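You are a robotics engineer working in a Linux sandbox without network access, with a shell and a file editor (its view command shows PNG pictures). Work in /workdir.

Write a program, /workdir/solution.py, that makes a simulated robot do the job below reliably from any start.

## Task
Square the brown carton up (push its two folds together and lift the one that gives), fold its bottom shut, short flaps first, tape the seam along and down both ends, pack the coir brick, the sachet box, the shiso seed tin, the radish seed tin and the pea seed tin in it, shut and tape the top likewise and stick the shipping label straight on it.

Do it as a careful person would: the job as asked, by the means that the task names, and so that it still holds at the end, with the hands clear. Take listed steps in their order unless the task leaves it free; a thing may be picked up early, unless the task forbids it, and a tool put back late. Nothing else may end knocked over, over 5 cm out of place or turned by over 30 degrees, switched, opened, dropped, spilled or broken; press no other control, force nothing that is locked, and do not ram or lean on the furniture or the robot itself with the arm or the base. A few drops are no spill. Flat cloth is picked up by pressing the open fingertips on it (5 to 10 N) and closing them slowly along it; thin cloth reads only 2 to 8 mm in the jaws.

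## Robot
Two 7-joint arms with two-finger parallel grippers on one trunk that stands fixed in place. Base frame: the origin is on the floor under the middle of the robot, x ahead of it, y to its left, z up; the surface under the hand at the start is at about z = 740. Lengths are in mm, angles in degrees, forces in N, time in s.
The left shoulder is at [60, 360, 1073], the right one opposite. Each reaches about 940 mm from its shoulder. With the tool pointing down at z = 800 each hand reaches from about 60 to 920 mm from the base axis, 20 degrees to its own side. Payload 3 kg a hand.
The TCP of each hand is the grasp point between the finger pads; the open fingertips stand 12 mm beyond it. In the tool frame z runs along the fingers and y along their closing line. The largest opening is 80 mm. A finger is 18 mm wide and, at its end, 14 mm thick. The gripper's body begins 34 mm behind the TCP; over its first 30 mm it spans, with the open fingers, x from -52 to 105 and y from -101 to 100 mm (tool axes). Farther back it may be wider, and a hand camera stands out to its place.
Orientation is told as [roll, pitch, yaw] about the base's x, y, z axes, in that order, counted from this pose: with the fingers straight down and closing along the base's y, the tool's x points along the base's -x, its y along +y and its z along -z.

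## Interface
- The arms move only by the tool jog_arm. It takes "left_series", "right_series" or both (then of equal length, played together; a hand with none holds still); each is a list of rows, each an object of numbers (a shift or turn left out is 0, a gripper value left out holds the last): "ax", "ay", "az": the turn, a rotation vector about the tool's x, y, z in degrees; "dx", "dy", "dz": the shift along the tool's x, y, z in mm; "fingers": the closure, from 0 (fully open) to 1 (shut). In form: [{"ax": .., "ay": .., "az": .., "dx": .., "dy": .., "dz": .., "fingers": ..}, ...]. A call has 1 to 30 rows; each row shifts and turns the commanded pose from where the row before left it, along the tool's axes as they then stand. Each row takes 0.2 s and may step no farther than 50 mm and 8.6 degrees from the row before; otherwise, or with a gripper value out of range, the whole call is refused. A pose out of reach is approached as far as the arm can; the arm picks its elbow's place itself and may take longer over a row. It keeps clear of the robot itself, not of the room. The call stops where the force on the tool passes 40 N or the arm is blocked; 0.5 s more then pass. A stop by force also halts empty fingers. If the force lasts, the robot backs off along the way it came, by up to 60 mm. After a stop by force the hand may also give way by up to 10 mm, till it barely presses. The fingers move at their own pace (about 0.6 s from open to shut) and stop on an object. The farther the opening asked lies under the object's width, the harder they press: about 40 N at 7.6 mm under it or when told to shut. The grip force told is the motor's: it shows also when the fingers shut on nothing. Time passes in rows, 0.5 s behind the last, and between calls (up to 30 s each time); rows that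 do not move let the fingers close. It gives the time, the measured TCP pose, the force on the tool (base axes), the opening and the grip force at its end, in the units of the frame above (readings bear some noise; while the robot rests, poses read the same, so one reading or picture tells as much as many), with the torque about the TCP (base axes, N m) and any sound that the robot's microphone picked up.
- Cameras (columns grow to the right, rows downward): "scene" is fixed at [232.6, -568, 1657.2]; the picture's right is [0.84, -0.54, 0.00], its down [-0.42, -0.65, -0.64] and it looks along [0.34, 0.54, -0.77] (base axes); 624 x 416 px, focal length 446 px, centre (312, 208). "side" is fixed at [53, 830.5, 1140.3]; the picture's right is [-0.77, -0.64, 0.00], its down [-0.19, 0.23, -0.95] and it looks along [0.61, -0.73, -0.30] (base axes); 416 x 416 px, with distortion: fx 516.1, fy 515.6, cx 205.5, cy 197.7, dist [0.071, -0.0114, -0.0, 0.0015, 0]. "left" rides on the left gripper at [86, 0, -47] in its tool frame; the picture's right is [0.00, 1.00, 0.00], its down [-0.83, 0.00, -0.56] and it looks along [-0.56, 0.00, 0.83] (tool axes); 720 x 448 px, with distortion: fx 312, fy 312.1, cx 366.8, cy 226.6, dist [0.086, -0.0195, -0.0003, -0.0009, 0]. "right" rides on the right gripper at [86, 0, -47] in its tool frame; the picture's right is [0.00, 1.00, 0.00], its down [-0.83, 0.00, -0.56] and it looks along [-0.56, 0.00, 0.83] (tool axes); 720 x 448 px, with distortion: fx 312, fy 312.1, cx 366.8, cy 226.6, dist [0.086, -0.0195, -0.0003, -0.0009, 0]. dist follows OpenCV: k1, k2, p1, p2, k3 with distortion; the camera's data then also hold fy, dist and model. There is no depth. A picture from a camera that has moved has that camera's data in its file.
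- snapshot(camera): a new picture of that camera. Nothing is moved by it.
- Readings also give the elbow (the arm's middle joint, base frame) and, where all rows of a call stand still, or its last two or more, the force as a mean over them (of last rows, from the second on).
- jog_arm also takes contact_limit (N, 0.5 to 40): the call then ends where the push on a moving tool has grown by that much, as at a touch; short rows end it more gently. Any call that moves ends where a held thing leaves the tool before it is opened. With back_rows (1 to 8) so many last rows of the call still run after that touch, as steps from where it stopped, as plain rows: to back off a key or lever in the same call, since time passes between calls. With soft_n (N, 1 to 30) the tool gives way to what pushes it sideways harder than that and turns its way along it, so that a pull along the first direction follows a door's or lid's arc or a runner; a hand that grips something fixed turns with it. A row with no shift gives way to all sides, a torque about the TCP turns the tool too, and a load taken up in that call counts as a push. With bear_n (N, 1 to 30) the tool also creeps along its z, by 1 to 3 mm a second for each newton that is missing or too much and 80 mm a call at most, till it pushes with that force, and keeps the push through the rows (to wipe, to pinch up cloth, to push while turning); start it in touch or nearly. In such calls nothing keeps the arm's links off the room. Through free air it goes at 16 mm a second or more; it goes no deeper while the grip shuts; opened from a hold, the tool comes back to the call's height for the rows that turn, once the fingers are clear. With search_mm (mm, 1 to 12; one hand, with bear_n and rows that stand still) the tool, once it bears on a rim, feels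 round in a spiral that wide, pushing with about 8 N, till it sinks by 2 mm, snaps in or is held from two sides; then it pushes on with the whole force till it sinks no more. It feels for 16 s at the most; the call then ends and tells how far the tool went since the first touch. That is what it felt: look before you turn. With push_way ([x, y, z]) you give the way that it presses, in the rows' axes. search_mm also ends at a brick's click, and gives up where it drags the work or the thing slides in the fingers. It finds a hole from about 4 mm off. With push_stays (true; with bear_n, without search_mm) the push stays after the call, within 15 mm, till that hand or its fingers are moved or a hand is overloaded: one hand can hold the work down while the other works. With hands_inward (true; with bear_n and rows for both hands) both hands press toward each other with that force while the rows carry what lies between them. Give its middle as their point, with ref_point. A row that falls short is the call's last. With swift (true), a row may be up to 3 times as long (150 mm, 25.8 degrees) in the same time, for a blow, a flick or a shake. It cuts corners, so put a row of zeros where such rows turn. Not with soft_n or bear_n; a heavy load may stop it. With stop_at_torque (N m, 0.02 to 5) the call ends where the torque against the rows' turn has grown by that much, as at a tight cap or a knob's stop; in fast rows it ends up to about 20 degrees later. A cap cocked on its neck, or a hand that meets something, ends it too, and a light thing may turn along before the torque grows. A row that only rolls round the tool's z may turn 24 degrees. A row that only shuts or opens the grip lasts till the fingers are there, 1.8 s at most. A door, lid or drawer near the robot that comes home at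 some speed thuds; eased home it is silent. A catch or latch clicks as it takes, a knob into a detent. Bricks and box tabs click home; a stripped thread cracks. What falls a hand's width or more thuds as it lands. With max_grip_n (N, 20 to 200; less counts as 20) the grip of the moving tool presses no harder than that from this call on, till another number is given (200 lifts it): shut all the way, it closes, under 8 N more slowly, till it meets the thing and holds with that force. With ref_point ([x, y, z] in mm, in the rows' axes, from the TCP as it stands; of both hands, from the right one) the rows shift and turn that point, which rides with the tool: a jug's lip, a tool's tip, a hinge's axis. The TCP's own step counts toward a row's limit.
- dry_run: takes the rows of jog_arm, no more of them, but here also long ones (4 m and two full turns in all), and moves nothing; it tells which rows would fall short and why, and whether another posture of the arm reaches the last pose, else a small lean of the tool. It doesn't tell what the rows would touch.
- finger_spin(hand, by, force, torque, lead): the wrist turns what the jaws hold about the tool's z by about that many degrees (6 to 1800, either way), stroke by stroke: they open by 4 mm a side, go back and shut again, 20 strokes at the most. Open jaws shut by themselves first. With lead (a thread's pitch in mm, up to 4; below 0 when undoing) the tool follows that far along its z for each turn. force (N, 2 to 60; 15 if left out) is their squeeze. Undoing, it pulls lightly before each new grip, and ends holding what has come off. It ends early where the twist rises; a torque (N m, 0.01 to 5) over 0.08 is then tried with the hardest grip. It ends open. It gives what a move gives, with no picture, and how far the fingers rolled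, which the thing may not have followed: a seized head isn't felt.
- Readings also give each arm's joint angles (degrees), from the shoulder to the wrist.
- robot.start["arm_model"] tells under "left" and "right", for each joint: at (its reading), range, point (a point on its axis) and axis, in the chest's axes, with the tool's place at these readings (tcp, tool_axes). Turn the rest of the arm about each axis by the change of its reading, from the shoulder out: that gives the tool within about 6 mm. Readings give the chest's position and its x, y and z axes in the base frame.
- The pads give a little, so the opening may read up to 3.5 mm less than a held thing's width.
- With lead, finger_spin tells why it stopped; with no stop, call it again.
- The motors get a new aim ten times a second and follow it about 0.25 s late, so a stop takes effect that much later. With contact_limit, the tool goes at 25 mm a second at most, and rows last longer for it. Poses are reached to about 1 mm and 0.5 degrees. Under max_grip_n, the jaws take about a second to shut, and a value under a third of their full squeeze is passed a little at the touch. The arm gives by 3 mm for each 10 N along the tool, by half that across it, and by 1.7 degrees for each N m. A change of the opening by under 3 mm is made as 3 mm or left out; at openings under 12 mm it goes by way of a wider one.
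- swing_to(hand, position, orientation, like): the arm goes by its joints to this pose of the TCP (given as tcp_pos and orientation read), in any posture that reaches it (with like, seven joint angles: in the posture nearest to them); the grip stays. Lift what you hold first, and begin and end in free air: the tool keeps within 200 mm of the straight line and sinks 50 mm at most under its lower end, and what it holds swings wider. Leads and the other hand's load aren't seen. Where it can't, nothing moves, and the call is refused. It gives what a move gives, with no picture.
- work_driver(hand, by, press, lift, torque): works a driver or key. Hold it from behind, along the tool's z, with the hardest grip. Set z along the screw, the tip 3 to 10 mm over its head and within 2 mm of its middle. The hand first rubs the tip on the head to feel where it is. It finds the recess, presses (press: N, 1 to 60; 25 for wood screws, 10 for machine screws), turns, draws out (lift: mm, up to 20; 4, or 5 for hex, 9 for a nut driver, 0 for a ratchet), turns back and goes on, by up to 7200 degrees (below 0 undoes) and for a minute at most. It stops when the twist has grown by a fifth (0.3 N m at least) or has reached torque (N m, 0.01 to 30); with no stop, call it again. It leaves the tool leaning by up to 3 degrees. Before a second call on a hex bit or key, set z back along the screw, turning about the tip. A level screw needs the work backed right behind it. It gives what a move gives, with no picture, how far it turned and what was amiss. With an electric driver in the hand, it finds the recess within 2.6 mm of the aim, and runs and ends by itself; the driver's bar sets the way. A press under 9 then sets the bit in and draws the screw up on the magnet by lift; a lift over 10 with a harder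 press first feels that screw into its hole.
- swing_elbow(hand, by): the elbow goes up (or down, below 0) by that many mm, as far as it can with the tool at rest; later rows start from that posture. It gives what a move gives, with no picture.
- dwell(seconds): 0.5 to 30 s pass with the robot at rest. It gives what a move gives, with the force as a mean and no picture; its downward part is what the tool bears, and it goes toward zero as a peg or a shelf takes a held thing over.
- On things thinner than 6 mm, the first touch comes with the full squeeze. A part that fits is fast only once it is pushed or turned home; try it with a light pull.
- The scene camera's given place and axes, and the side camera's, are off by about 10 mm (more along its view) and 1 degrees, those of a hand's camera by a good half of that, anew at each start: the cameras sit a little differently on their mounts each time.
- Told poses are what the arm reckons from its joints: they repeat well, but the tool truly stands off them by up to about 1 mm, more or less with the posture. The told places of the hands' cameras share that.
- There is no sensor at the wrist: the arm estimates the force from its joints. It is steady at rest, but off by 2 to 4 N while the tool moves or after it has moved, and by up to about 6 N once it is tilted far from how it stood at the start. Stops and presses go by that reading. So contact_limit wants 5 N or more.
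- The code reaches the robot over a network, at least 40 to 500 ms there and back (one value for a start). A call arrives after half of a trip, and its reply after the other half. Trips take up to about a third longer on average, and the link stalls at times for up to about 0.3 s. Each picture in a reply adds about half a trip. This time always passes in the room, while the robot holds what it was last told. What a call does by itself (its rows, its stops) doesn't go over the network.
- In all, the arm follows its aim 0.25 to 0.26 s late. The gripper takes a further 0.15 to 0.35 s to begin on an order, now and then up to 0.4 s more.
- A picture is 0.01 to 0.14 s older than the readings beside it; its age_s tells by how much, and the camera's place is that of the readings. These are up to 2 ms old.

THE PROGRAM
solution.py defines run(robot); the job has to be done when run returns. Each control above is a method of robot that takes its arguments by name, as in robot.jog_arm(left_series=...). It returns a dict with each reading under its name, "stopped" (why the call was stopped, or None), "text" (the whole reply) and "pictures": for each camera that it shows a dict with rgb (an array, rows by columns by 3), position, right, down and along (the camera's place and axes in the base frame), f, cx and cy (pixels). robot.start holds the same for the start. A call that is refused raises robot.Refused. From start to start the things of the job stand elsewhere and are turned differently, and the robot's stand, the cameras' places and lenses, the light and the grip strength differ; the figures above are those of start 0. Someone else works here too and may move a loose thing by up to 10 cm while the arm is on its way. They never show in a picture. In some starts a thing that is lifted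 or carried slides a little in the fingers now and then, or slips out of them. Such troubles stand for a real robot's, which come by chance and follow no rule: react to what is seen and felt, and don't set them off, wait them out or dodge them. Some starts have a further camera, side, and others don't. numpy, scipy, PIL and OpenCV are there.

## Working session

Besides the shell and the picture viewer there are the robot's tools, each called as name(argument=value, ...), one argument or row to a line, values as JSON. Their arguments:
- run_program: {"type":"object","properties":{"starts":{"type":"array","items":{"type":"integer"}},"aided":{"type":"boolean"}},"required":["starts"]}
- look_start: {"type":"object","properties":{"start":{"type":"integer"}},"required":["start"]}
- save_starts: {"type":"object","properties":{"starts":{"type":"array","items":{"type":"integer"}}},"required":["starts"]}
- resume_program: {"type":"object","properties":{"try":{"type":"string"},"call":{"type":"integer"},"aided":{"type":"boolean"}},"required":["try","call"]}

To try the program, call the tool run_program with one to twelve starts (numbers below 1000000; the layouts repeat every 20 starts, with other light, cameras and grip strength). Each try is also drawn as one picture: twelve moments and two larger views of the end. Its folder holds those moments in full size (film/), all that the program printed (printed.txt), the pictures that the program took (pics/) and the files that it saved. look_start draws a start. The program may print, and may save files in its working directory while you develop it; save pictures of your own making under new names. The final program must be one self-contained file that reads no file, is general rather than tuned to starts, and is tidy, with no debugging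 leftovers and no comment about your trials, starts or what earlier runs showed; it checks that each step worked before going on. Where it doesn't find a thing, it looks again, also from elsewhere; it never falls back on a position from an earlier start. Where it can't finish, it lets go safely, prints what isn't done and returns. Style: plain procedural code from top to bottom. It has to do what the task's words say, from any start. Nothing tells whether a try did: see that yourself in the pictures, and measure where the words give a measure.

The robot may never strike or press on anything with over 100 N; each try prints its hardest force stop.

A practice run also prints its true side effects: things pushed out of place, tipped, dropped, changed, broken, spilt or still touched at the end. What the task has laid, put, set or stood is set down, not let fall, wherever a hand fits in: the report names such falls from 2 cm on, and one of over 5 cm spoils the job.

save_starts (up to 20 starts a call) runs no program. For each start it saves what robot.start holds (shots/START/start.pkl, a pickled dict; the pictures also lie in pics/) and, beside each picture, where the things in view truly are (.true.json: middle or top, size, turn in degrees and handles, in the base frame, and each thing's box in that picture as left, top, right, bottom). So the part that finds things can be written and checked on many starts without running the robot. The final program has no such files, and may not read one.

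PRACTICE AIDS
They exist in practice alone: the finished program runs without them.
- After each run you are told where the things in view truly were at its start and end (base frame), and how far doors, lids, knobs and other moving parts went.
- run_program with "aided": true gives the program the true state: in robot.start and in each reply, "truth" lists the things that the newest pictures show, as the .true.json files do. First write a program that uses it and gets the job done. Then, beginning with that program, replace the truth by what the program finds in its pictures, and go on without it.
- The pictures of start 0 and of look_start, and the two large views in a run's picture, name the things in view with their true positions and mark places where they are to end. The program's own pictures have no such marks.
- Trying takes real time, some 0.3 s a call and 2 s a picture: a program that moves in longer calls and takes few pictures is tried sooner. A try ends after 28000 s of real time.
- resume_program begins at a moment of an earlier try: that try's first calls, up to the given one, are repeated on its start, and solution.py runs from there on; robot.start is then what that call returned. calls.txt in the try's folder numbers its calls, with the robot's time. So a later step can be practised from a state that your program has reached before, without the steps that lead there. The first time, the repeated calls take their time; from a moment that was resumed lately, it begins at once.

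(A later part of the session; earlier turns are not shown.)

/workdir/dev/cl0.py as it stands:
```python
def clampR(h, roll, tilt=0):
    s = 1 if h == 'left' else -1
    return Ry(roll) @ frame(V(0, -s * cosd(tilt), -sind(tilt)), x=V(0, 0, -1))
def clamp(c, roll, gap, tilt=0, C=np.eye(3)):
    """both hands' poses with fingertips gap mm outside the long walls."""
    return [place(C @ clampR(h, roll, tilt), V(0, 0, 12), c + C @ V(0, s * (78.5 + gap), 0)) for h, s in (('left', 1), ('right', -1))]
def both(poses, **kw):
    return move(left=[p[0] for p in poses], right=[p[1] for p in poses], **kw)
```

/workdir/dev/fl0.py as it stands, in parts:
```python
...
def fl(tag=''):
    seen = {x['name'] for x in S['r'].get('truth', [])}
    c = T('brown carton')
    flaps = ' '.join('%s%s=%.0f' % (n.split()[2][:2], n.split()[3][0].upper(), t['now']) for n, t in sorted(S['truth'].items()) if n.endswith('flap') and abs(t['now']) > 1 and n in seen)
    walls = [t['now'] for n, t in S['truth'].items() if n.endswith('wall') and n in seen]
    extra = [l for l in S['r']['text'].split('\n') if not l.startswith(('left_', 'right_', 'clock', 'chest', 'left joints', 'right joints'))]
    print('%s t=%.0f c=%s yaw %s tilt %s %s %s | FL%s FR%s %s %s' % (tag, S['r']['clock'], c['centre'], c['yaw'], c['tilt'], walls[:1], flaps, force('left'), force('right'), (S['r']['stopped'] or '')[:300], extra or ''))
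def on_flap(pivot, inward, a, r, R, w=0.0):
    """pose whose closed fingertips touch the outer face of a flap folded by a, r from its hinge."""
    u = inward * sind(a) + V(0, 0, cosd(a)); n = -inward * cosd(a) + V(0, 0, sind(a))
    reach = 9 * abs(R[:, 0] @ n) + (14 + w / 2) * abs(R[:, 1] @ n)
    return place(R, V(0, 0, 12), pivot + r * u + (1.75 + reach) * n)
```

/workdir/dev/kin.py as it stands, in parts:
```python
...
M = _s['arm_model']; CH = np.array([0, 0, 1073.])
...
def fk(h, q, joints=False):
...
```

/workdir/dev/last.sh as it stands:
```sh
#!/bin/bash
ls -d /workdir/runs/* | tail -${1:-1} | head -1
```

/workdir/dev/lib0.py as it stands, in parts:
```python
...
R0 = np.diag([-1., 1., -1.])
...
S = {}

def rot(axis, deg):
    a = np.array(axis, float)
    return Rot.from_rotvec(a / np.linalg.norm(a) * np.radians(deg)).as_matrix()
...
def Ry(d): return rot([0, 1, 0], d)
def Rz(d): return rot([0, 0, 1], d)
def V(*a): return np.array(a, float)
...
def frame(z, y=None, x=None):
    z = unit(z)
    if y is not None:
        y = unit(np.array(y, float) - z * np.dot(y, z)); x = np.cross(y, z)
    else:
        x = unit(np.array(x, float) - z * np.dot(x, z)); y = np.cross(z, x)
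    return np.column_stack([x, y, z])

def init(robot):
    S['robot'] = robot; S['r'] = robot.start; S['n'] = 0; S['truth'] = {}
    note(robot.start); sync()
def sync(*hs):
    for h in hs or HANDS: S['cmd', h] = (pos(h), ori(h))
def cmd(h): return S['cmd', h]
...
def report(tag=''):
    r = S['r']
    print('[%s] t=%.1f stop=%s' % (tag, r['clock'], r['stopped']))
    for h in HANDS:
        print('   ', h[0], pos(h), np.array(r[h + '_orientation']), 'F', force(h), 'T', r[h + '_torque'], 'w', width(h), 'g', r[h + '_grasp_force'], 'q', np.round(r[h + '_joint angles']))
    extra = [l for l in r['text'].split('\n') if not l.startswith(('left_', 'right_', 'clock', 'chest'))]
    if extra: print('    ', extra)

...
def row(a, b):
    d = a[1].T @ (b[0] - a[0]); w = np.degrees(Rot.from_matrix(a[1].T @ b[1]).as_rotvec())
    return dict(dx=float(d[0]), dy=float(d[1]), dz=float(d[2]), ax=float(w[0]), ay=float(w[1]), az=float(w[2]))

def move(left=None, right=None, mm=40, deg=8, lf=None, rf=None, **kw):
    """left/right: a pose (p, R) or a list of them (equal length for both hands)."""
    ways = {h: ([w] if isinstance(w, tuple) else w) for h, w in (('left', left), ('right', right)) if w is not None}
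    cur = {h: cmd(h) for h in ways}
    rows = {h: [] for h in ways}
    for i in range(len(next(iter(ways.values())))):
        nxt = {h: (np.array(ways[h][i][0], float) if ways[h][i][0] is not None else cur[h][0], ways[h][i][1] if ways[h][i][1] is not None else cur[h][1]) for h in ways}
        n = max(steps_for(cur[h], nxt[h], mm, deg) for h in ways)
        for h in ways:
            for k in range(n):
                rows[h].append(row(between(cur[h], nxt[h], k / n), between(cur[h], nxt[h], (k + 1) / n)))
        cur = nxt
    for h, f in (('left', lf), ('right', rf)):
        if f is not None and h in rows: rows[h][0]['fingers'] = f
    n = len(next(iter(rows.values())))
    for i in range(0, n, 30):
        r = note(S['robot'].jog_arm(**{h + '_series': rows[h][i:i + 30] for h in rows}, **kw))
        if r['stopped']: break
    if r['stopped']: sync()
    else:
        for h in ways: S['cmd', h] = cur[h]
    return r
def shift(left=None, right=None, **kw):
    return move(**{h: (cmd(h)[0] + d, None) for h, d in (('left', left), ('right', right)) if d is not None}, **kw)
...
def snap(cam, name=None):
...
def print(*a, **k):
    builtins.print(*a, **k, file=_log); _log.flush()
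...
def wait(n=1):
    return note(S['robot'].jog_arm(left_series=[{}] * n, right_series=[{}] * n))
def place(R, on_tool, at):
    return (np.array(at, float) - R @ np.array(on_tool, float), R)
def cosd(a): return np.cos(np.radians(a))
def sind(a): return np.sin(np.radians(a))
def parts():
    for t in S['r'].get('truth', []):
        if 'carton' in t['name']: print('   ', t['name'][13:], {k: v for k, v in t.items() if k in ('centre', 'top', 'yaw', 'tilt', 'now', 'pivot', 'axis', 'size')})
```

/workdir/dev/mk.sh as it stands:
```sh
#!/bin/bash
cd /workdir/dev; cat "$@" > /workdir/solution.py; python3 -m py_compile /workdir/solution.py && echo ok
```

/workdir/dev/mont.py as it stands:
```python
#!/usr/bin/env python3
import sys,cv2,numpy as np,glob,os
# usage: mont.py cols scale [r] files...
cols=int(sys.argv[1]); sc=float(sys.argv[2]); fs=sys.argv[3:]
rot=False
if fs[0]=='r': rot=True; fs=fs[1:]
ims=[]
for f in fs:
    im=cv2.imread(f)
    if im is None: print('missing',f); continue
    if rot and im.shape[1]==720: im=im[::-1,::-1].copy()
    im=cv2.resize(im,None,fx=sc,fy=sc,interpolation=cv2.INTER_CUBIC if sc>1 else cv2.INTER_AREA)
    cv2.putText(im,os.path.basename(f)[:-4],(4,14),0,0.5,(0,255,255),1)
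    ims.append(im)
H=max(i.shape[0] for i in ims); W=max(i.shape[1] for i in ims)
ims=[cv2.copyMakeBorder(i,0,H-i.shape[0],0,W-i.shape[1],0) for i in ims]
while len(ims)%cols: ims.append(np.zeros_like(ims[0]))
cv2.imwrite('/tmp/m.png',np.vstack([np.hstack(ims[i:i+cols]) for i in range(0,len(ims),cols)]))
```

resume_program(
  try="022_start16",
  call=69,
  aided=true,
)

```text
start 16: the program ran to its end; ended at 161 s after 25 calls; force stops 0; side effects: none; picture: runs/023_start16/film.png
truly, at the start (base frame, mm): brown carton middle [560.0, 105.0, 742.0], turned -90.0 degrees; coir brick middle [514.0, 429.0, 763.0], turned 44.0 degrees; brown carton inside top [515.0, 105.0, 818.0], turned -90.0 degrees; sachet box middle [606.0, 323.0, 761.0], turned 37.0 degrees; shiso seed tin middle [691.0, 368.0, 766.0], turned 33.0 degrees; radish seed tin middle [631.0, 438.0, 766.0], turned 43.0 degrees; pea seed tin middle [571.0, 507.0, 766.0], turned 53.0 degrees; shipping label middle [622.0, -400.0, 815.0], turned -90.0 degrees; brown carton back bottom flap middle [471.0, -45.0, 751.0], turned to 0.0 degrees (shut 90.0, open 0.0); brown carton right bottom flap middle [475.0, -80.0, 744.0], turned to -0.0 degrees (shut 90.0, open 0.0); brown carton back wall middle [560.0, -45.0, 751.0], turned to 178.0 degrees (shut 90.0, open 0.0); brown carton right wall middle [560.0, -80.0, 744.0], turned to 2.0 degrees (shut 90.0, open 0.0); picking board middle [595.0, 406.0, 743.0], turned 41.0 degrees; brown carton back top flap middle [649.0, -45.0, 751.0], turned to 0.0 degrees (shut 90.0, open 0.0); brown carton right top flap middle [645.0, -80.0, 744.0], turned to -0.0 degrees (shut 90.0, open 0.0); brown carton front bottom flap middle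 [471.0, 105.0, 742.0], turned to 0.0 degrees (shut 90.0, open 0.0)
truly, at the end (base frame, mm): brown carton middle [557.0, 168.0, 866.0], turned -179.0 degrees; coir brick middle [514.0, 429.0, 763.0], turned 44.0 degrees; brown carton inside top [558.0, 91.0, 911.0], turned -179.0 degrees; sachet box middle [606.0, 323.0, 761.0], turned 37.0 degrees; shiso seed tin middle [691.0, 368.0, 766.0], turned 33.0 degrees; radish seed tin middle [631.0, 438.0, 766.0], turned 43.0 degrees; pea seed tin middle [571.0, 507.0, 766.0], turned 53.0 degrees; shipping label middle [622.0, -400.0, 815.0], turned -90.0 degrees; brown carton right bottom flap middle [480.0, 89.0, 923.0], turned to 74.8 degrees (shut 90.0, open 0.0); brown carton left bottom flap middle [630.0, 93.0, 923.0], turned to 75.9 degrees (shut 90.0, open 0.0); brown carton front bottom flap middle [556.0, 197.0, 942.0], turned to -49.6 degrees (shut 90.0, open 0.0); brown carton back bottom flap middle [554.0, -15.0, 942.0], turned to -49.4 degrees (shut 90.0, open 0.0); brown carton left wall middle [667.0, 92.0, 866.0], turned to 88.0 degrees (shut 90.0, open 0.0); brown carton right wall middle [443.0, 90.0, 866.0], turned to 88.0 degrees (shut 90.0, open 0.0); brown carton back wall middle [554.0, 14.0, 866.0], turned to 92.0 degrees (shut 90.0, open 0.0); brown carton left top flap middle [667.0, 92.0, 782.0], turned to 0.0 degrees (shut 90.0, open 0.0)
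truly, parts that move: brown carton back bottom flap turns from 90 (shut) to 0 (open) degrees: 0 at the start, -89.9 to 0 on the way, -49.4 at the end; brown carton right bottom flap turns from 90 (shut) to 0 (open) degrees: -0 at the start, -0 to 131.8 on the way, 74.8 at the end; brown carton back wall turns from 90 (shut) to 0 (open) degrees: 178 at the start, 90.2 to 178 on the way, 92 at the end; brown carton right wall turns from 90 (shut) to 0 (open) degrees: 2 at the start, 2 to 89.8 on the way, 88 at the end; brown carton back top flap turns from 90 (shut) to 0 (open) degrees: 0 at the start, -0.2 to 0.1 on the way, 0.1 at the end; brown carton right top flap turns from 90 (shut) to 0 (open) degrees: -0 at the start, -0 to 1.3 on the way, 1.3 at the end; brown carton front bottom flap turns from 90 (shut) to 0 (open) degrees: 0 at the start, -90.2 to 0.1 on the way, -49.6 at the end; brown carton front top flap turns from 90 (shut) to 0 (open) degrees: 0 at the start, 0 to 0.3 on the way, 0.2 at the end
```

```bash
cd /workdir/dev; d=$(./last.sh); echo $d; cat $d/log.txt; ./mont.py 3 0.7 $d/s0.png $d/s1.png $d/s3.png $d/l1.png $d/l2.png
```

```text
/workdir/runs/023_start16
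start t=125 c=[556.0, 168.0, 866.0] yaw -180.0 tilt 90 [91.2] baB=-50 frB=-50 | FL[ 1.3  0.3 -0.8] FR[ 0.4  0.3 -0.3]  
[above] t=129.9 stop=None
    l [ 692.    90.6 1051.7] [  -0.1  -11.9 -179.8] F [ 0.2 -1.7  0.9] T [0.36, -0.21, 0.13] w 0.0 g 15.6 q [ -18.   57.   72.   67.  -44.   97. -136.]
    r [ 420.    90.9 1052.3] [ -0.1 -11.9  -0.1] F [ 0.6  0.  -0.5] T [0.17, 0.14, 0.07] w 0.0 g 15.8 q [ -5.   5.  60. 120. -18.  52.  65.]
     ["left joints allow a turn about the tool's z of: [80.0, -270.0]", "right joints allow a turn about the tool's z of: [50.0, -300.0]"]
in t=132 c=[556.0, 168.0, 866.0] yaw -180.0 tilt 90 [91.2] baB=-50 frB=-50 | FL[ 0.6 -1.3  2.1] FR[ 0.7 -0.1  0.8]  
[] t=132.3  l [691.2  91.  981.7] [  -0.1  -11.9 -179.8] F[ 0.6 -1.3  2.1] T[0.21, -0.04, -0.01] w0.0 g16 | r [419.5  91.7 982.1] [ -0.1 -11.9   0. ] F[ 0.7 -0.1  0.8] T[0.24, 0.13, 0.18] w0.0 g16
in 15 t=137 c=[556.0, 168.0, 866.0] yaw -180.0 tilt 90 [91.4] baB=-49 frB=-50 leB=14 riB=15 | FL[ 4.7 -1.   2. ] FR[-2.9  0.9  1.5]  
in 30 t=140 c=[556.0, 168.0, 866.0] yaw -179.0 tilt 90 [91.4] baB=-49 frB=-50 leB=30 riB=30 | FL[ 3.3 -0.5  3.3] FR[-3.3  0.   2.6]  
in 60 t=143 c=[556.0, 168.0, 866.0] yaw -180.0 tilt 90 [91.3] baB=-49 frB=-50 leB=60 riB=59 | FL[ 0.7 -0.9  6.9] FR[0.  1.1 5. ]  
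in 90 t=146 c=[556.0, 168.0, 866.0] yaw -180.0 tilt 90 [91.3] baB=-49 frB=-50 leB=88 riB=87 | FL[-2.2 -0.4  6.2] FR[3.  1.1 5.9]  
in 105 t=149 c=[556.0, 168.0, 866.0] yaw -180.0 tilt 90 [91.3] baB=-49 frB=-50 leB=104 riB=103 | FL[-1.1 -0.2  6.1] FR[2.  0.4 5.2]  
in 120 t=152 c=[556.0, 168.0, 866.0] yaw -180.0 tilt 90 [91.3] baB=-49 frB=-50 leB=119 riB=117 | FL[ 0.5 -1.1  6.4] FR[-0.3  0.4  5.6]  
in 135 t=155 c=[556.0, 168.0, 866.0] yaw -180.0 tilt 90 [91.4] baB=-54 leB=134 riB=132 riT=1 | FL[-3.5  1.2  5.9] FR[ 4.4 -1.6  4.7]  
[] t=154.6 stop=None
    l [631.1  89.9 901. ] [  0.5 -11.8 179.9] F [-3.5  1.2  5.9] T [-0.09, -0.05, -0.07] w 0.0 g 15.2 q [ -29.   61.   70.   95.  -50.   77. -127.]
    r [481.   91.2 901.3] [  0.2 -12.   -0.2] F [ 4.4 -1.6  4.7] T [0.24, 0.24, -0.05] w 0.0 g 15.3 q [  5.  30.  45. 116. -46.  42.  80.]
     ["left joints allow a turn about the tool's z of: [90.0, -270.0]", "right joints allow a turn about the tool's z of: [50.0, -300.0]"]
back t=157 c=[557.0, 168.0, 866.0] yaw -179.0 tilt 90 [91.9] baB=-49 frB=-50 leB=77 riB=76 | FL[ 1.7  0.2 -0.3] FR[ 0.1  0.4 -0.6]  
 t=157 c=[557.0, 168.0, 866.0] yaw -179.0 tilt 90 [92.0] baB=-49 frB=-50 leB=76 riB=76 | FL[ 1.7  0.2 -0.3] FR[ 0.1  0.4 -0.6]  
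free t=159 c=[557.0, 168.0, 866.0] yaw -179.0 tilt 90 [92.0] baB=-49 frB=-50 leB=76 riB=75 | FL[0.4 0.5 0.1] FR[-0.2  0.8 -0.9]  
```

View /tmp/m.png

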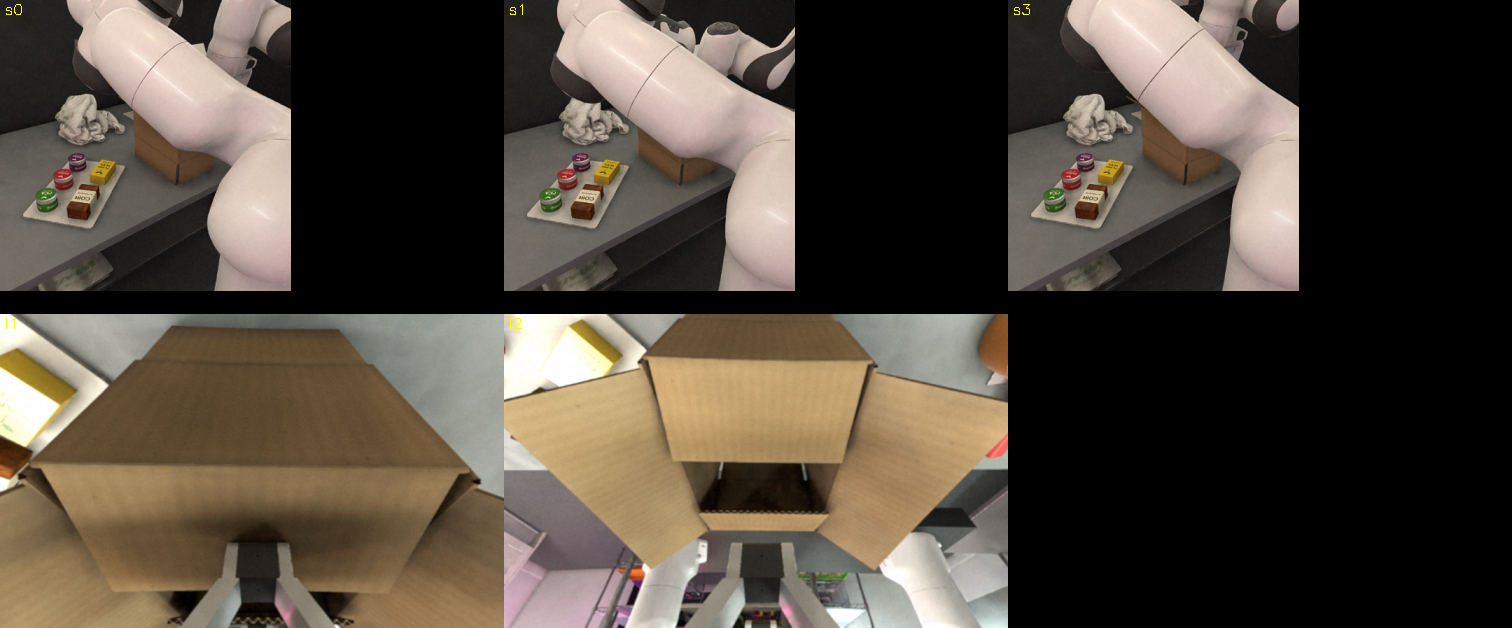

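```bash
cd /workdir/dev; tail -4 /workdir/runs/023_start16/calls.txt; cat >> fl0.py <<'E'
def push_flap(pivot, inward, a, r, lean):
    """pose of a hand, camera outward and leaning outward, whose finger holds a flap at angle a."""
    R = frame(inward * sind(lean) - V(0, 0, cosd(lean)), x=-inward)
    if a >= lean: return on_flap(pivot, inward, a, r, R)
    edge = pivot + 75 * (inward * sind(a) + V(0, 0, cosd(a)))
    return place(R, V(-9 - 1.75, 0, 12 - (75 - r)), edge)
E
cat > e19.py <<'E'
def run(robot):
    init(robot); snap('scene'); fl('start')
    o = V(556, 91, 0)
    def long(a, d=V(0, 0, 0)):
        r = np.interp(a, [30, 90], [60, 42]); lean = np.interp(a, [-50, 60], [0, 30])
        return [push_flap(o + V(0, s * 77, 917) + d * V(1, s, 1), V(0, -s, 0), a, r, lean) for s in (1, -1)]
    shift(left=V(0, 150, 30), right=V(0, -150, 30))
    both([long(-50, V(0, 12, 90))]); report('above')
    both([long(-50, V(0, 12, 0))], mm=15); snap('side', 's0'); snap('left'); fl('in')
    last = -50
    for a in (-25, 0, 15, 30, 45, 60, 75, 90):
        both([long(t) for t in np.linspace(last, a, 4)[1:]], mm=6); wait(2); last = a; fl('in %d' % a)
        if S['r']['stopped']: break
    snap('side', 's1'); snap('left', 'l0'); fl(); report()
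    both([long(t) for t in np.linspace(90, 15, 6)[1:]], mm=10); fl('back'); snap('left', 'l1'); fl()
    shift(left=V(0, 60, 100), right=V(0, -60, 100)); snap('side', 's3'); snap('left', 'l2'); fl('free')
E
./mk.sh lib0.py cl0.py fl0.py e19.py
```

```text
91 157.6 s snapshot
92 159.2 s jog_arm
93 159.6 s snapshot
94 160.2 s snapshot
ok
```

resume_program(
  try="023_start16",
  call=92,
  aided=true,
)

```text
start 16: the program ran to its end; ended at 201 s after 29 calls; force stops 6, the hardest at 57 N; side effects: none; picture: runs/024_start16/film.png
truly, at the start (base frame, mm): brown carton middle [560.0, 105.0, 742.0], turned -90.0 degrees; coir brick middle [514.0, 429.0, 763.0], turned 44.0 degrees; brown carton inside top [515.0, 105.0, 818.0], turned -90.0 degrees; sachet box middle [606.0, 323.0, 761.0], turned 37.0 degrees; shiso seed tin middle [691.0, 368.0, 766.0], turned 33.0 degrees; radish seed tin middle [631.0, 438.0, 766.0], turned 43.0 degrees; pea seed tin middle [571.0, 507.0, 766.0], turned 53.0 degrees; shipping label middle [622.0, -400.0, 815.0], turned -90.0 degrees; brown carton back bottom flap middle [471.0, -45.0, 751.0], turned to 0.0 degrees (shut 90.0, open 0.0); brown carton right bottom flap middle [475.0, -80.0, 744.0], turned to -0.0 degrees (shut 90.0, open 0.0); brown carton back wall middle [560.0, -45.0, 751.0], turned to 178.0 degrees (shut 90.0, open 0.0); brown carton right wall middle [560.0, -80.0, 744.0], turned to 2.0 degrees (shut 90.0, open 0.0); picking board middle [595.0, 406.0, 743.0], turned 41.0 degrees; brown carton back top flap middle [649.0, -45.0, 751.0], turned to 0.0 degrees (shut 90.0, open 0.0); brown carton right top flap middle [645.0, -80.0, 744.0], turned to -0.0 degrees (shut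 90.0, open 0.0); brown carton front bottom flap middle [471.0, 105.0, 742.0], turned to 0.0 degrees (shut 90.0, open 0.0)
truly, at the end (base frame, mm): brown carton middle [558.0, 167.0, 866.0], turned -179.0 degrees; coir brick middle [514.0, 429.0, 763.0], turned 44.0 degrees; sachet box middle [606.0, 323.0, 761.0], turned 37.0 degrees; shiso seed tin middle [691.0, 368.0, 766.0], turned 33.0 degrees; radish seed tin middle [631.0, 438.0, 766.0], turned 43.0 degrees; pea seed tin middle [571.0, 507.0, 766.0], turned 53.0 degrees; shipping label middle [622.0, -400.0, 815.0], turned -90.0 degrees; brown carton front bottom flap middle [558.0, 168.0, 955.0], turned to -2.5 degrees (shut 90.0, open 0.0); brown carton back bottom flap middle [558.0, 11.0, 955.0], turned to -2.5 degrees (shut 90.0, open 0.0); brown carton back wall middle [558.0, 13.0, 866.0], turned to 90.5 degrees (shut 90.0, open 0.0); brown carton left bottom flap middle [633.0, 90.0, 923.0], turned to 75.9 degrees (shut 90.0, open 0.0); brown carton right bottom flap middle [483.0, 89.0, 923.0], turned to 74.7 degrees (shut 90.0, open 0.0); brown carton left wall middle [670.0, 91.0, 866.0], turned to 89.5 degrees (shut 90.0, open 0.0); brown carton right wall middle [446.0, 89.0, 866.0], turned to 89.5 degrees (shut 90.0, open 0.0); brown carton front top flap middle [558.0, 166.0, 778.0], turned to 0.7 degrees (shut 90.0, open 0.0); brown carton back top flap middle [558.0, 14.0, 778.0], turned to 1.5 degrees (shut 90.0, open 0.0)
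truly, parts that move: brown carton back bottom flap turns from 90 (shut) to 0 (open) degrees: 0 at the start, -54.3 to 11.7 on the way, -2.5 at the end; brown carton right bottom flap turns from 90 (shut) to 0 (open) degrees: -0 at the start, -0 to 131.8 on the way, 74.7 at the end; brown carton back wall turns from 90 (shut) to 0 (open) degrees: 178 at the start, 90.1 to 178 on the way, 90.5 at the end; brown carton right wall turns from 90 (shut) to 0 (open) degrees: 2 at the start, 2 to 89.9 on the way, 89.5 at the end; brown carton back top flap turns from 90 (shut) to 0 (open) degrees: 0 at the start, 0 to 1.8 on the way, 1.5 at the end; brown carton right top flap turns from 90 (shut) to 0 (open) degrees: -0 at the start, -0 to 1.3 on the way, 1.3 at the end; brown carton front bottom flap turns from 90 (shut) to 0 (open) degrees: 0 at the start, -49.7 to 11.8 on the way, -2.5 at the end; brown carton left bottom flap turns from 90 (shut) to 0 (open) degrees: 0 at the start, 0 to 133.6 on the way, 75.9 at the end
```

```bash
cd /workdir/dev; d=$(./last.sh); echo $d; cat $d/log.txt; ./mont.py 3 0.7 $d/s0.png $d/s1.png $d/s3.png $d/l0.png $d/l1.png $d/l2.png
```

```text
/workdir/runs/024_start16
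start t=159 c=[557.0, 168.0, 866.0] yaw -179.0 tilt 90 [88.0] baB=-49 frB=-50 leB=76 riB=75 | FL[0.4 0.5 0.1] FR[-0.2  0.8 -0.9]  
[above] t=165.0 stop=None
    l [ 556.5  247.7 1051.9] [  0.1   0.  -89.9] F [ 1.  -0.6  1.3] T [0.42, 0.0, 0.02] w 0.0 g 14.8 q [-84.  28. 104. 126. -31.  64. -54.]
    r [ 556.6  -65.5 1052.8] [-0.1 -0.3 90.3] F [-0.5  0.8  0.2] T [0.03, 0.02, 0.05] w 0.0 g 15.7 q [-12.   8.  44. 114.  -6.  60. -55.]
     ["left joints allow a turn about the tool's z of: [170.0, -190.0]", "right joints allow a turn about the tool's z of: [170.0, -180.0]"]
in t=167 c=[557.0, 168.0, 866.0] yaw -179.0 tilt 90 [88.0] baB=-49 frB=-50 leB=76 riB=75 | FL[ 1.6 -0.9  0.9] FR[ 0.4  0.3 -0.3]  
in -25 t=172 c=[557.0, 170.0, 866.0] yaw -179.0 tilt 90 [87.7] baB=-27 frB=-23 frT=1 leB=76 riB=75 | FL[0.4 2.2 0.1] FR[-0.1 -1.3 -0.9]  
in 0 t=175 c=[559.0, 168.0, 866.0] yaw -180.0 tilt 90 [88.3] baB=4 frB=4 frT=1 leB=76 riB=75 | FL[0.9 2.1 0.5] FR[ 0.9 -2.2 -0.3]  
in 15 t=179 c=[558.0, 168.0, 866.0] yaw -180.0 tilt 90 [89.9] baB=12 frB=12 leB=76 riB=76 | FL[ 0.  30.7  6.5] FR[  0.8 -31.5   6.4]  
in 30 t=182 c=[558.0, 167.0, 866.0] yaw -180.0 tilt 90 [89.9] baB=11 frB=11 leB=76 riB=76 | FL[0.3 6.  1.3] FR[-0.5 -5.1  1.2]  ['stops so far: 1, the hardest at 51 N']
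in 45 t=185 c=[558.0, 167.0, 866.0] yaw -180.0 tilt 90 [89.9] baB=11 frB=11 frT=1 leB=76 riB=76 | FL[0.  5.1 0.2] FR[ 0.4 -5.1  2.3]  ['stops so far: 2, the hardest at 51 N']
in 60 t=188 c=[558.0, 167.0, 866.0] yaw -180.0 tilt 90 [89.9] baB=11 frB=11 leB=76 riB=76 | FL[0.6 5.8 1.7] FR[-0.4 -6.7  2.7]  ['stops so far: 3, the hardest at 51 N']
in 75 t=191 c=[558.0, 167.0, 866.0] yaw -180.0 tilt 90 [89.9] baB=11 frB=11 leB=76 riB=76 | FL[0.6 6.4 1.4] FR[ 0.5 -6.6  2.3]  ['stops so far: 4, the hardest at 51 N']
in 90 t=194 c=[558.0, 167.0, 866.0] yaw -180.0 tilt 90 [89.9] baB=11 frB=11 leB=76 riB=76 | FL[0.6 7.4 1.4] FR[ 0.4 -6.8  3. ]  ['stops so far: 5, the hardest at 52 N']
 t=194 c=[558.0, 167.0, 866.0] yaw -180.0 tilt 90 [89.9] baB=11 frB=11 leB=76 riB=76 | FL[0.6 7.4 1.4] FR[ 0.4 -6.8  3. ]  ['stops so far: 5, the hardest at 52 N']
[] t=193.9 stop=None
    l [565.9 173.5 966.4] [ -0.1 -25.3 -87.9] F [0.6 7.4 1.4] T [0.19, 0.07, 0.0] w 0.0 g 0.1 q [-68.  41.  84. 133. -27.  38. -55.]
    r [572.4   5.9 966. ] [ -0.2 -25.6  88.2] F [ 0.4 -6.8  3. ] T [-0.02, 0.02, 0.02] w 0.0 g 0.0 q [-18.  25.  53. 120.   4.  30. -62.]
     ["left joints allow a turn about the tool's z of: [180.0, -210.0]", "right joints allow a turn about the tool's z of: [200.0, -190.0]", 'stops so far: 5, the hardest at 52 N']
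back t=197 c=[558.0, 166.0, 866.0] yaw -180.0 tilt 90 [89.9] baB=11 baT=2 frB=11 leB=76 riB=75 | FL[0.7 6.5 1.3] FR[ 0.7 -6.1  2.3] stopped in row 4 (left hand): the force on the tool passed its limit at 57 N (the readings are from after the stop); the commanded pose is now the measured one ['stops so far: 6, the hardest at 57 N', 'stopped in row 4 (left hand): the force on the tool passed its limit at 57 N (the readings are from after the stop); the commanded pose is now the measured one']
 t=197 c=[557.0, 166.0, 866.0] yaw -180.0 tilt 90 [89.9] baB=11 baT=2 frB=11 leB=76 riB=75 | FL[0.7 6.5 1.3] FR[ 0.7 -6.1  2.3] stopped in row 4 (left hand): the force on the tool passed its limit at 57 N (the readings are from after the stop); the commanded pose is now the measured one ['stops so far: 6, the hardest at 57 N', 'stopped in row 4 (left hand): the force on the tool passed its limit at 57 N (the readings are from after the stop); the commanded pose is now the measured one']
free t=200 c=[558.0, 167.0, 866.0] yaw -179.0 tilt 90 [89.5] baB=-2 baT=2 frB=-2 leB=76 riB=75 | FL[ 0.2 -0.7 -1.1] FR[-0.4  0.5  0.6]  ['stops so far: 6, the hardest at 57 N']
```

View /tmp/m.png

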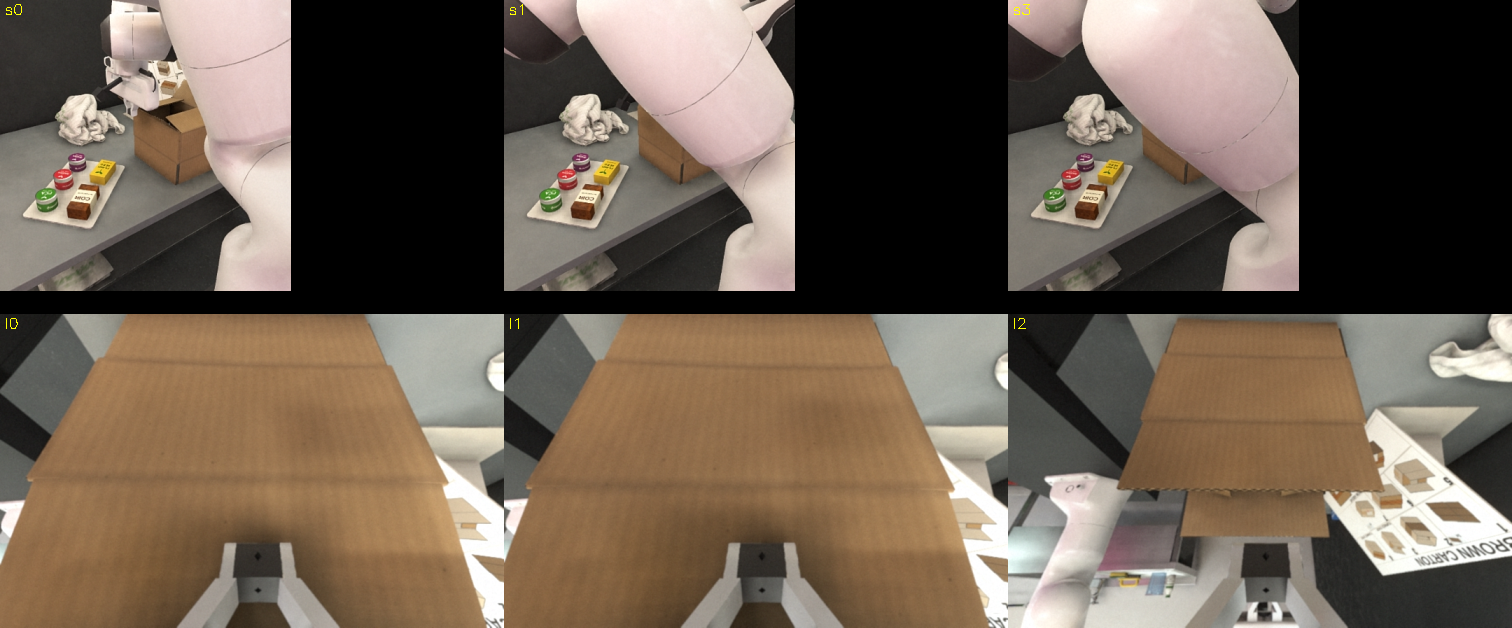

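```bash
cd /workdir/dev; python3 - <<'E'
s=open('lib0.py').read()
s=s.replace("""    if r['stopped']: sync()
    else:
        for h in ways""","""    if r['stopped']:
        sync()
        if 'contact_limit' not in kw and not S.get('go_on'): raise Stopped(r['stopped'])
    else:
        for h in ways""")
s=s.replace("def rot(axis, deg):","class Stopped(Exception): pass\ndef rot(axis, deg):",1)
open('lib0.py','w').write(s)
open('end0.py','w').write('''
_run = run
def run(robot):
    try: _run(robot)
    except Stopped as e:
        print('STOPPED', e); report()
        for c in ('left', 'right', 'scene'): snap(c, 'stop_' + c)
        try: snap('side', 'stop_side')
        except Exception: pass
        parts()
''')
E
cat > mk.sh <<'E'
#!/bin/bash
cd /workdir/dev; cat "$@" end0.py > /workdir/solution.py; python3 -m py_compile /workdir/solution.py && echo ok
E
cat > e20.py <<'E'
def run(robot):
    init(robot); snap('scene'); fl('start')
    o = V(557, 91, 0)
    def short(a, r, up=0):
        lean = np.interp(a, [110, 150], [12, 0])
        RL = Ry(lean) @ Rz(-179.9) @ R0; RR = Ry(-lean) @ R0
        return [on_flap(o + V(112, 0, 913 + up), V(-1, 0, 0), a, r, RL), on_flap(o + V(-112, 0, 913 + up), V(1, 0, 0), a, r, RR)]
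    rad = lambda a: np.interp(a, [110, 150], [45, 33])
    def arc(a, b, **kw): both([short(t, rad(t)) for t in np.linspace(a, b, 2 + int(abs(a - b) / 10))[1:]], **kw)
    both([short(70, 45)], mm=15); snap('left')
    arc(70, 130, mm=8); fl('130'); robot.dwell(seconds=20); snap('left'); fl('130 held'); arc(130, 60, mm=8); snap('left'); fl('back')
    robot.dwell(seconds=20); snap('left'); fl('later')
    for top in (140, 150, 160):
        arc(60, top - 10, mm=8); fl('%d' % (top - 10)); arc(top - 10, top, mm=2); wait(2); fl('%d' % top); arc(top, 60, mm=8); wait(2); fl('back')
    shift(left=V(0, 0, 100), right=V(0, 0, 100)); snap('side', 's3'); snap('left', 'l2'); fl('free')
E
./mk.sh lib0.py cl0.py fl0.py e20.py
```

```text
ok
```

resume_program(
  try="023_start16",
  call=92,
  aided=true,
)

```text
start 16: the program ran to its end; ended at 218 s after 16 calls; force stops 0; side effects: kit carton left bottom is still touched; kit carton right bottom is still touched; picture: runs/025_start16/film.png
truly, at the start (base frame, mm): brown carton middle [560.0, 105.0, 742.0], turned -90.0 degrees; coir brick middle [514.0, 429.0, 763.0], turned 44.0 degrees; brown carton inside top [515.0, 105.0, 818.0], turned -90.0 degrees; sachet box middle [606.0, 323.0, 761.0], turned 37.0 degrees; shiso seed tin middle [691.0, 368.0, 766.0], turned 33.0 degrees; radish seed tin middle [631.0, 438.0, 766.0], turned 43.0 degrees; pea seed tin middle [571.0, 507.0, 766.0], turned 53.0 degrees; shipping label middle [622.0, -400.0, 815.0], turned -90.0 degrees; brown carton back bottom flap middle [471.0, -45.0, 751.0], turned to 0.0 degrees (shut 90.0, open 0.0); brown carton right bottom flap middle [475.0, -80.0, 744.0], turned to -0.0 degrees (shut 90.0, open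 0.0); brown carton back wall middle [560.0, -45.0, 751.0], turned to 178.0 degrees (shut 90.0, open 0.0); brown carton right wall middle [560.0, -80.0, 744.0], turned to 2.0 degrees (shut 90.0, open 0.0); picking board middle [595.0, 406.0, 743.0], turned 41.0 degrees; brown carton back top flap middle [649.0, -45.0, 751.0], turned to 0.0 degrees (shut 90.0, open 0.0); brown carton right top flap middle [645.0, -80.0, 744.0], turned to -0.0 degrees (shut 90.0, open 0.0); brown carton front bottom flap middle [471.0, 105.0, 742.0], turned to 0.0 degrees (shut 90.0, open 0.0)
truly, at the end (base frame, mm): brown carton middle [555.0, 167.0, 866.0], turned -179.0 degrees; coir brick middle [514.0, 429.0, 763.0], turned 44.0 degrees; sachet box middle [606.0, 323.0, 761.0], turned 37.0 degrees; shiso seed tin middle [691.0, 368.0, 766.0], turned 33.0 degrees; radish seed tin middle [631.0, 438.0, 766.0], turned 43.0 degrees; pea seed tin middle [571.0, 507.0, 766.0], turned 53.0 degrees; shipping label middle [622.0, -400.0, 815.0], turned -90.0 degrees; brown carton right bottom flap middle [474.0, 88.0, 893.0], turned to 122.7 degrees (shut 90.0, open 0.0); brown carton left bottom flap middle [637.0, 92.0, 888.0], turned to 130.5 degrees (shut 90.0, open 0.0); brown carton left wall middle [666.0, 92.0, 866.0], turned to 88.5 degrees (shut 90.0, open 0.0); brown carton right wall middle [442.0, 88.0, 866.0], turned to 88.5 degrees (shut 90.0, open 0.0); brown carton back wall middle [553.0, 13.0, 866.0], turned to 91.5 degrees (shut 90.0, open 0.0); brown carton left top flap middle [666.0, 92.0, 782.0], turned to 0.0 degrees (shut 90.0, open 0.0); brown carton front bottom flap middle [554.0, 196.0, 942.0], turned to -49.5 degrees (shut 90.0, open 0.0); brown carton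 right top flap middle [443.0, 89.0, 782.0], turned to 1.3 degrees (shut 90.0, open 0.0); brown carton back bottom flap middle [554.0, -16.0, 942.0], turned to -49.3 degrees (shut 90.0, open 0.0)
truly, parts that move: brown carton back bottom flap turns from 90 (shut) to 0 (open) degrees: 0 at the start, -49.4 to 0 on the way, -49.3 at the end; brown carton right bottom flap turns from 90 (shut) to 0 (open) degrees: -0 at the start, -0 to 125.1 on the way, 122.7 at the end; brown carton back wall turns from 90 (shut) to 0 (open) degrees: 178 at the start, 91.5 to 178 on the way, 91.5 at the end; brown carton right wall turns from 90 (shut) to 0 (open) degrees: 2 at the start, 2 to 88.5 on the way, 88.5 at the end; brown carton back top flap turns from 90 (shut) to 0 (open) degrees: 0 at the start, 0 to 0 on the way, 0 at the end; brown carton right top flap turns from 90 (shut) to 0 (open) degrees: -0 at the start, -0 to 1.3 on the way, 1.3 at the end; brown carton front bottom flap turns from 90 (shut) to 0 (open) degrees: 0 at the start, -49.6 to 0 on the way, -49.5 at the end; brown carton left bottom flap turns from 90 (shut) to 0 (open) degrees: 75.9 at the start, 75.9 to 130.7 on the way, 130.5 at the end
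```

```bash
cd /workdir/dev; d=$(./last.sh); echo $d; cat $d/log.txt
```

```text
/workdir/runs/025_start16
start t=159 c=[557.0, 168.0, 866.0] yaw -179.0 tilt 90 [88.0] baB=-49 frB=-50 leB=76 riB=75 riT=1 | FL[0.4 0.5 0.1] FR[-0.2  0.8 -0.9]  
130 t=166 c=[555.0, 168.0, 866.0] yaw -179.0 tilt 90 [88.3] baB=-49 frB=-50 leB=131 riB=125 riT=1 | FL[-2.5 -0.1  4.5] FR[4.  0.6 1. ]  
130 held t=166 c=[555.0, 168.0, 866.0] yaw -179.0 tilt 90 [88.3] baB=-49 frB=-50 leB=131 riB=125 riT=1 | FL[-2.5 -0.1  4.5] FR[4.  0.6 1. ]  
back t=190 c=[556.0, 168.0, 866.0] yaw -179.0 tilt 90 [88.1] baB=-49 frB=-50 leB=78 riB=75 riT=1 | FL[ 0.7 -1.1  0.1] FR[ 0.7  0.3 -0.2]  
later t=190 c=[556.0, 168.0, 866.0] yaw -179.0 tilt 90 [88.1] baB=-49 frB=-50 leB=78 riB=75 riT=1 | FL[ 0.7 -1.1  0.1] FR[ 0.7  0.3 -0.2]  
130 t=215 c=[555.0, 167.0, 866.0] yaw -179.0 tilt 90 [88.5] baB=-49 frB=-50 leB=131 riB=124 riT=1 | FL[-2.   0.2  4.3] FR[ 3.7 -0.9  3.2]  
STOPPED stopped in row 2 (left hand): the arm was blocked (hand on something outside); the commanded pose is now the measured one
[] t=215.8 stop=stopped in row 2 (left hand): the arm was blocked (hand on something outside); the commanded pose is now the measured one
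    l [633.8  90.2 907.6] [  0.1  -6.1 179.9] F [-1.4  0.   3.6] T [0.03, -0.04, 0.02] w 0.0 g 15.3 q [ -34.   76.   85.   97.  -71.   86. -119.]
    r [481.1  91.4 908.5] [ 0.2 -6.1  0.1] F [1.8 0.6 2.6] T [0.16, 0.04, -0.03] w 0.0 g 15.8 q [  3.  31.  47. 114. -39.  46.  73.]
     ["left joints allow a turn about the tool's z of: [90.0, -20.0]", "right joints allow a turn about the tool's z of: [50.0, -290.0]", 'stops so far: 1', 'stopped in row 2 (left hand): the arm was blocked (hand on something outside); the commanded pose is now the measured one']
     {'centre': [555.0, 167.0, 866.0], 'size': [220.0, 101.0, 4.0], 'yaw': -179.0, 'tilt': 90}
    right bottom flap {'centre': [474.0, 88.0, 893.0], 'axis': [0.01, 1.0, 0.0], 'pivot': [442.0, 89.0, 913.0], 'now': 122.7}
    left bottom flap {'centre': [637.0, 92.0, 888.0], 'axis': [-0.01, -1.0, 0.0], 'pivot': [666.0, 92.0, 913.0], 'now': 130.5}
    left wall {'centre': [666.0, 92.0, 866.0], 'axis': [0.0, 0.0, 1.0], 'pivot': [663.0, 17.0, 866.0], 'now': 88.5}
    right wall {'centre': [442.0, 88.0, 866.0], 'axis': [0.0, 0.0, 1.0], 'pivot': [445.0, 164.0, 866.0], 'now': 88.5}
    back wall {'centre': [553.0, 13.0, 866.0], 'axis': [0.0, 0.0, 1.0], 'pivot': [443.0, 14.0, 866.0], 'now': 91.5}
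    left top flap {'centre': [666.0, 92.0, 782.0], 'axis': [0.01, 1.0, 0.0], 'pivot': [666.0, 92.0, 820.0], 'now': 0.0}
    front bottom flap {'centre': [554.0, 196.0, 942.0], 'axis': [1.0, 0.02, 0.0], 'pivot': [555.0, 167.0, 917.0], 'now': -49.5}
    right top flap {'centre': [443.0, 89.0, 782.0], 'axis': [-0.01, -1.0, 0.0], 'pivot': [442.0, 89.0, 820.0], 'now': 1.3}
    back bottom flap {'centre': [554.0, -16.0, 942.0], 'axis': [-1.0, -0.02, 0.0], 'pivot': [553.0, 13.0, 917.0], 'now': -49.3}
```

View /workdir/runs/025_start16/film.png

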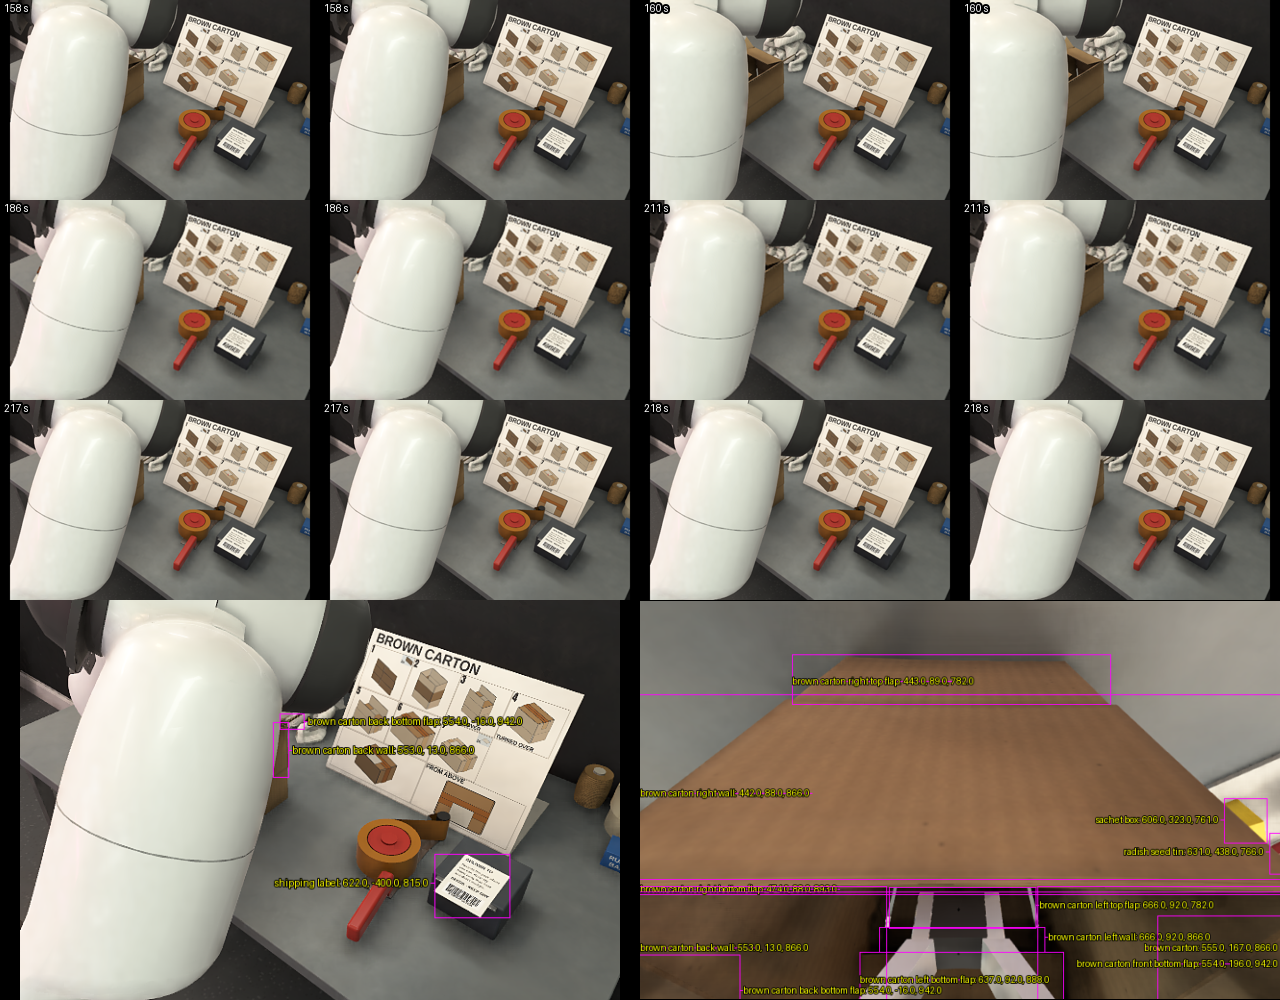

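```bash
cd /workdir/dev; python3 -c "
from kin import *
for h,q in (('left',[-34,76,85,97,-71,86,-119]),('right',[3,31,47,114,-39,46,73]),('left',[-64,26,93,121,-29,64,-46]),('right',[-9,25,55,100,-22,66,-38]),('left',[-7,35,4,117,86,89,28]),('right',[-24,51,46,111,82,56,28]),('left',[-3.1, -7.5, -0.4, 133.7, -0.2, 53.9, -3.5])):
    o,pts,ax=fk(h,q,True); print(h,o[0],[p for p in pts])
print(M['left'])
"
```

```text
left [635.  86. 908.] [array([  60.,  360., 1073.]), array([  60.,  360., 1073.]), array([ 314.,  531., 1149.]), array([ 362.,  464., 1142.]), array([ 615.,  165., 1118.]), array([ 615.,  165., 1118.]), array([ 646.,   87., 1008.])]
right [485.  85. 907.] [array([  60., -360., 1073.]), array([  60., -360., 1073.]), array([ 223., -351., 1344.]), array([ 268., -289., 1315.]), array([ 436.,    2., 1111.]), array([ 436.,    2., 1111.]), array([ 473.,   85., 1007.])]
left [ 557.  156. 1046.] [array([  60.,  360., 1073.]), array([  60.,  360., 1073.]), array([ 121.,  484., 1357.]), array([ 193.,  445., 1359.]), array([ 495.,  216., 1253.]), array([ 495.,  216., 1253.]), array([ 558.,  156., 1146.])]
right [ 557.   36. 1052.] [array([  60., -360., 1073.]), array([  60., -360., 1073.]), array([ 192., -381., 1359.]), array([ 245., -321., 1339.]), array([ 503.,  -36., 1257.]), array([ 503.,  -36., 1257.]), array([ 557.,   35., 1151.])]
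left [605. 183. 906.] [array([  60.,  360., 1073.]), array([  60.,  360., 1073.]), array([ 240.,  382., 1332.]), array([ 307.,  385., 1285.]), array([561., 389., 985.]), array([561., 389., 985.]), array([604., 283., 906.])]
right [609.  -8. 903.] [array([  60., -360., 1073.]), array([  60., -360., 1073.]), array([ 284., -460., 1272.]), array([ 341., -420., 1227.]), array([ 567., -215.,  980.]), array([ 567., -215.,  980.]), array([ 609., -108.,  902.])]
left [ 546.  390. 1030.] [array([  60.,  360., 1073.]), array([  60.,  360., 1073.]), array([  19.,  358., 1386.]), array([ 100.,  363., 1397.]), array([ 458.,  385., 1237.]), array([ 458.,  385., 1237.]), array([ 546.,  390., 1130.])]
{'at': [-3.09, -7.46, -0.4, 133.67, -0.15, 53.88, -3.5], 'range': [[-164.0, 164.0], [-99.0, 99.0], [-164.0, 164.0], [6.0, 174.0], [-164.0, 164.0], [-33.0, 179.0], [-209.0, 119.0]], 'point': [[60.0, 360.0, 0.0], [60.0, 360.0, 0.0], [19.0, 357.8, 313.3], [100.7, 362.8, 324.0], [458.6, 384.5, 163.8], [458.6, 384.5, 163.8], [546.3, 389.8, 56.6]], 'axis': [[0.0, 0.0, -1.0], [-0.054, 0.9985, 0.0], [0.1296, 0.007, -0.9915], [-0.0609, 0.9981, -0.0009], [-0.8054, -0.0486, 0.5907], [-0.0594, 0.9982, 0.0012], [0.0016, -0.0012, 1.0]], 'slides': [False, False, False, False, False, False, False], 'tcp': [546.1, 389.9, -43.4], 'tool_axes': [[-1.0, 0.0016, 0.0016], [0.0016, 1.0, 0.0011], [-0.0016, 0.0012, -1.0]]}
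```

```bash
cd /workdir/dev; cat >> lib0.py <<'E'
def dry(left=None, right=None):
    a = {}
    for h, w in (('left', left), ('right', right)):
        if w is None: continue
        w = [cmd(h)] + ([w] if isinstance(w, tuple) else list(w))
        a[h + '_series'] = [row(p, q) for p, q in zip(w, w[1:])]
    print('DRY', S['robot'].dry_run(**a)['text'])
E
cat > e20.py <<'E'
def run(robot):
    init(robot); snap('scene'); fl('start')
    o = V(555, 90, 0)
    def short(a, r, up=0):
        lean = np.interp(a, [110, 150], [12, 0])
        RL = Ry(lean) @ Rz(-179.9) @ R0; RR = Ry(-lean) @ R0
        return [on_flap(o + V(112, 0, 913 + up), V(-1, 0, 0), a, r, RL), on_flap(o + V(-112, 0, 913 + up), V(1, 0, 0), a, r, RR)]
    rad = lambda a: np.interp(a, [110, 150], [45, 33])
    def way(a, b): return [short(t, rad(t)) for t in np.linspace(a, b, 2 + int(abs(a - b) / 10))[1:]]
    def arc(a, b, **kw): both(way(a, b), **kw)
    both([short(70, 45)], mm=15); snap('left'); report()
    w = way(70, 160); dry([p[0] for p in w], [p[1] for p in w])
    last = 70
    for top in (140, 150, 160):
        arc(last, top, mm=6); wait(2); fl('%d' % top); report(); arc(top, 70, mm=8); wait(2); fl('back')
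    shift(left=V(0, 0, 100), right=V(0, 0, 100)); snap('side', 's3'); snap('left', 'l2'); fl('free')
E
./mk.sh lib0.py cl0.py fl0.py e20.py
```

```text
ok
```

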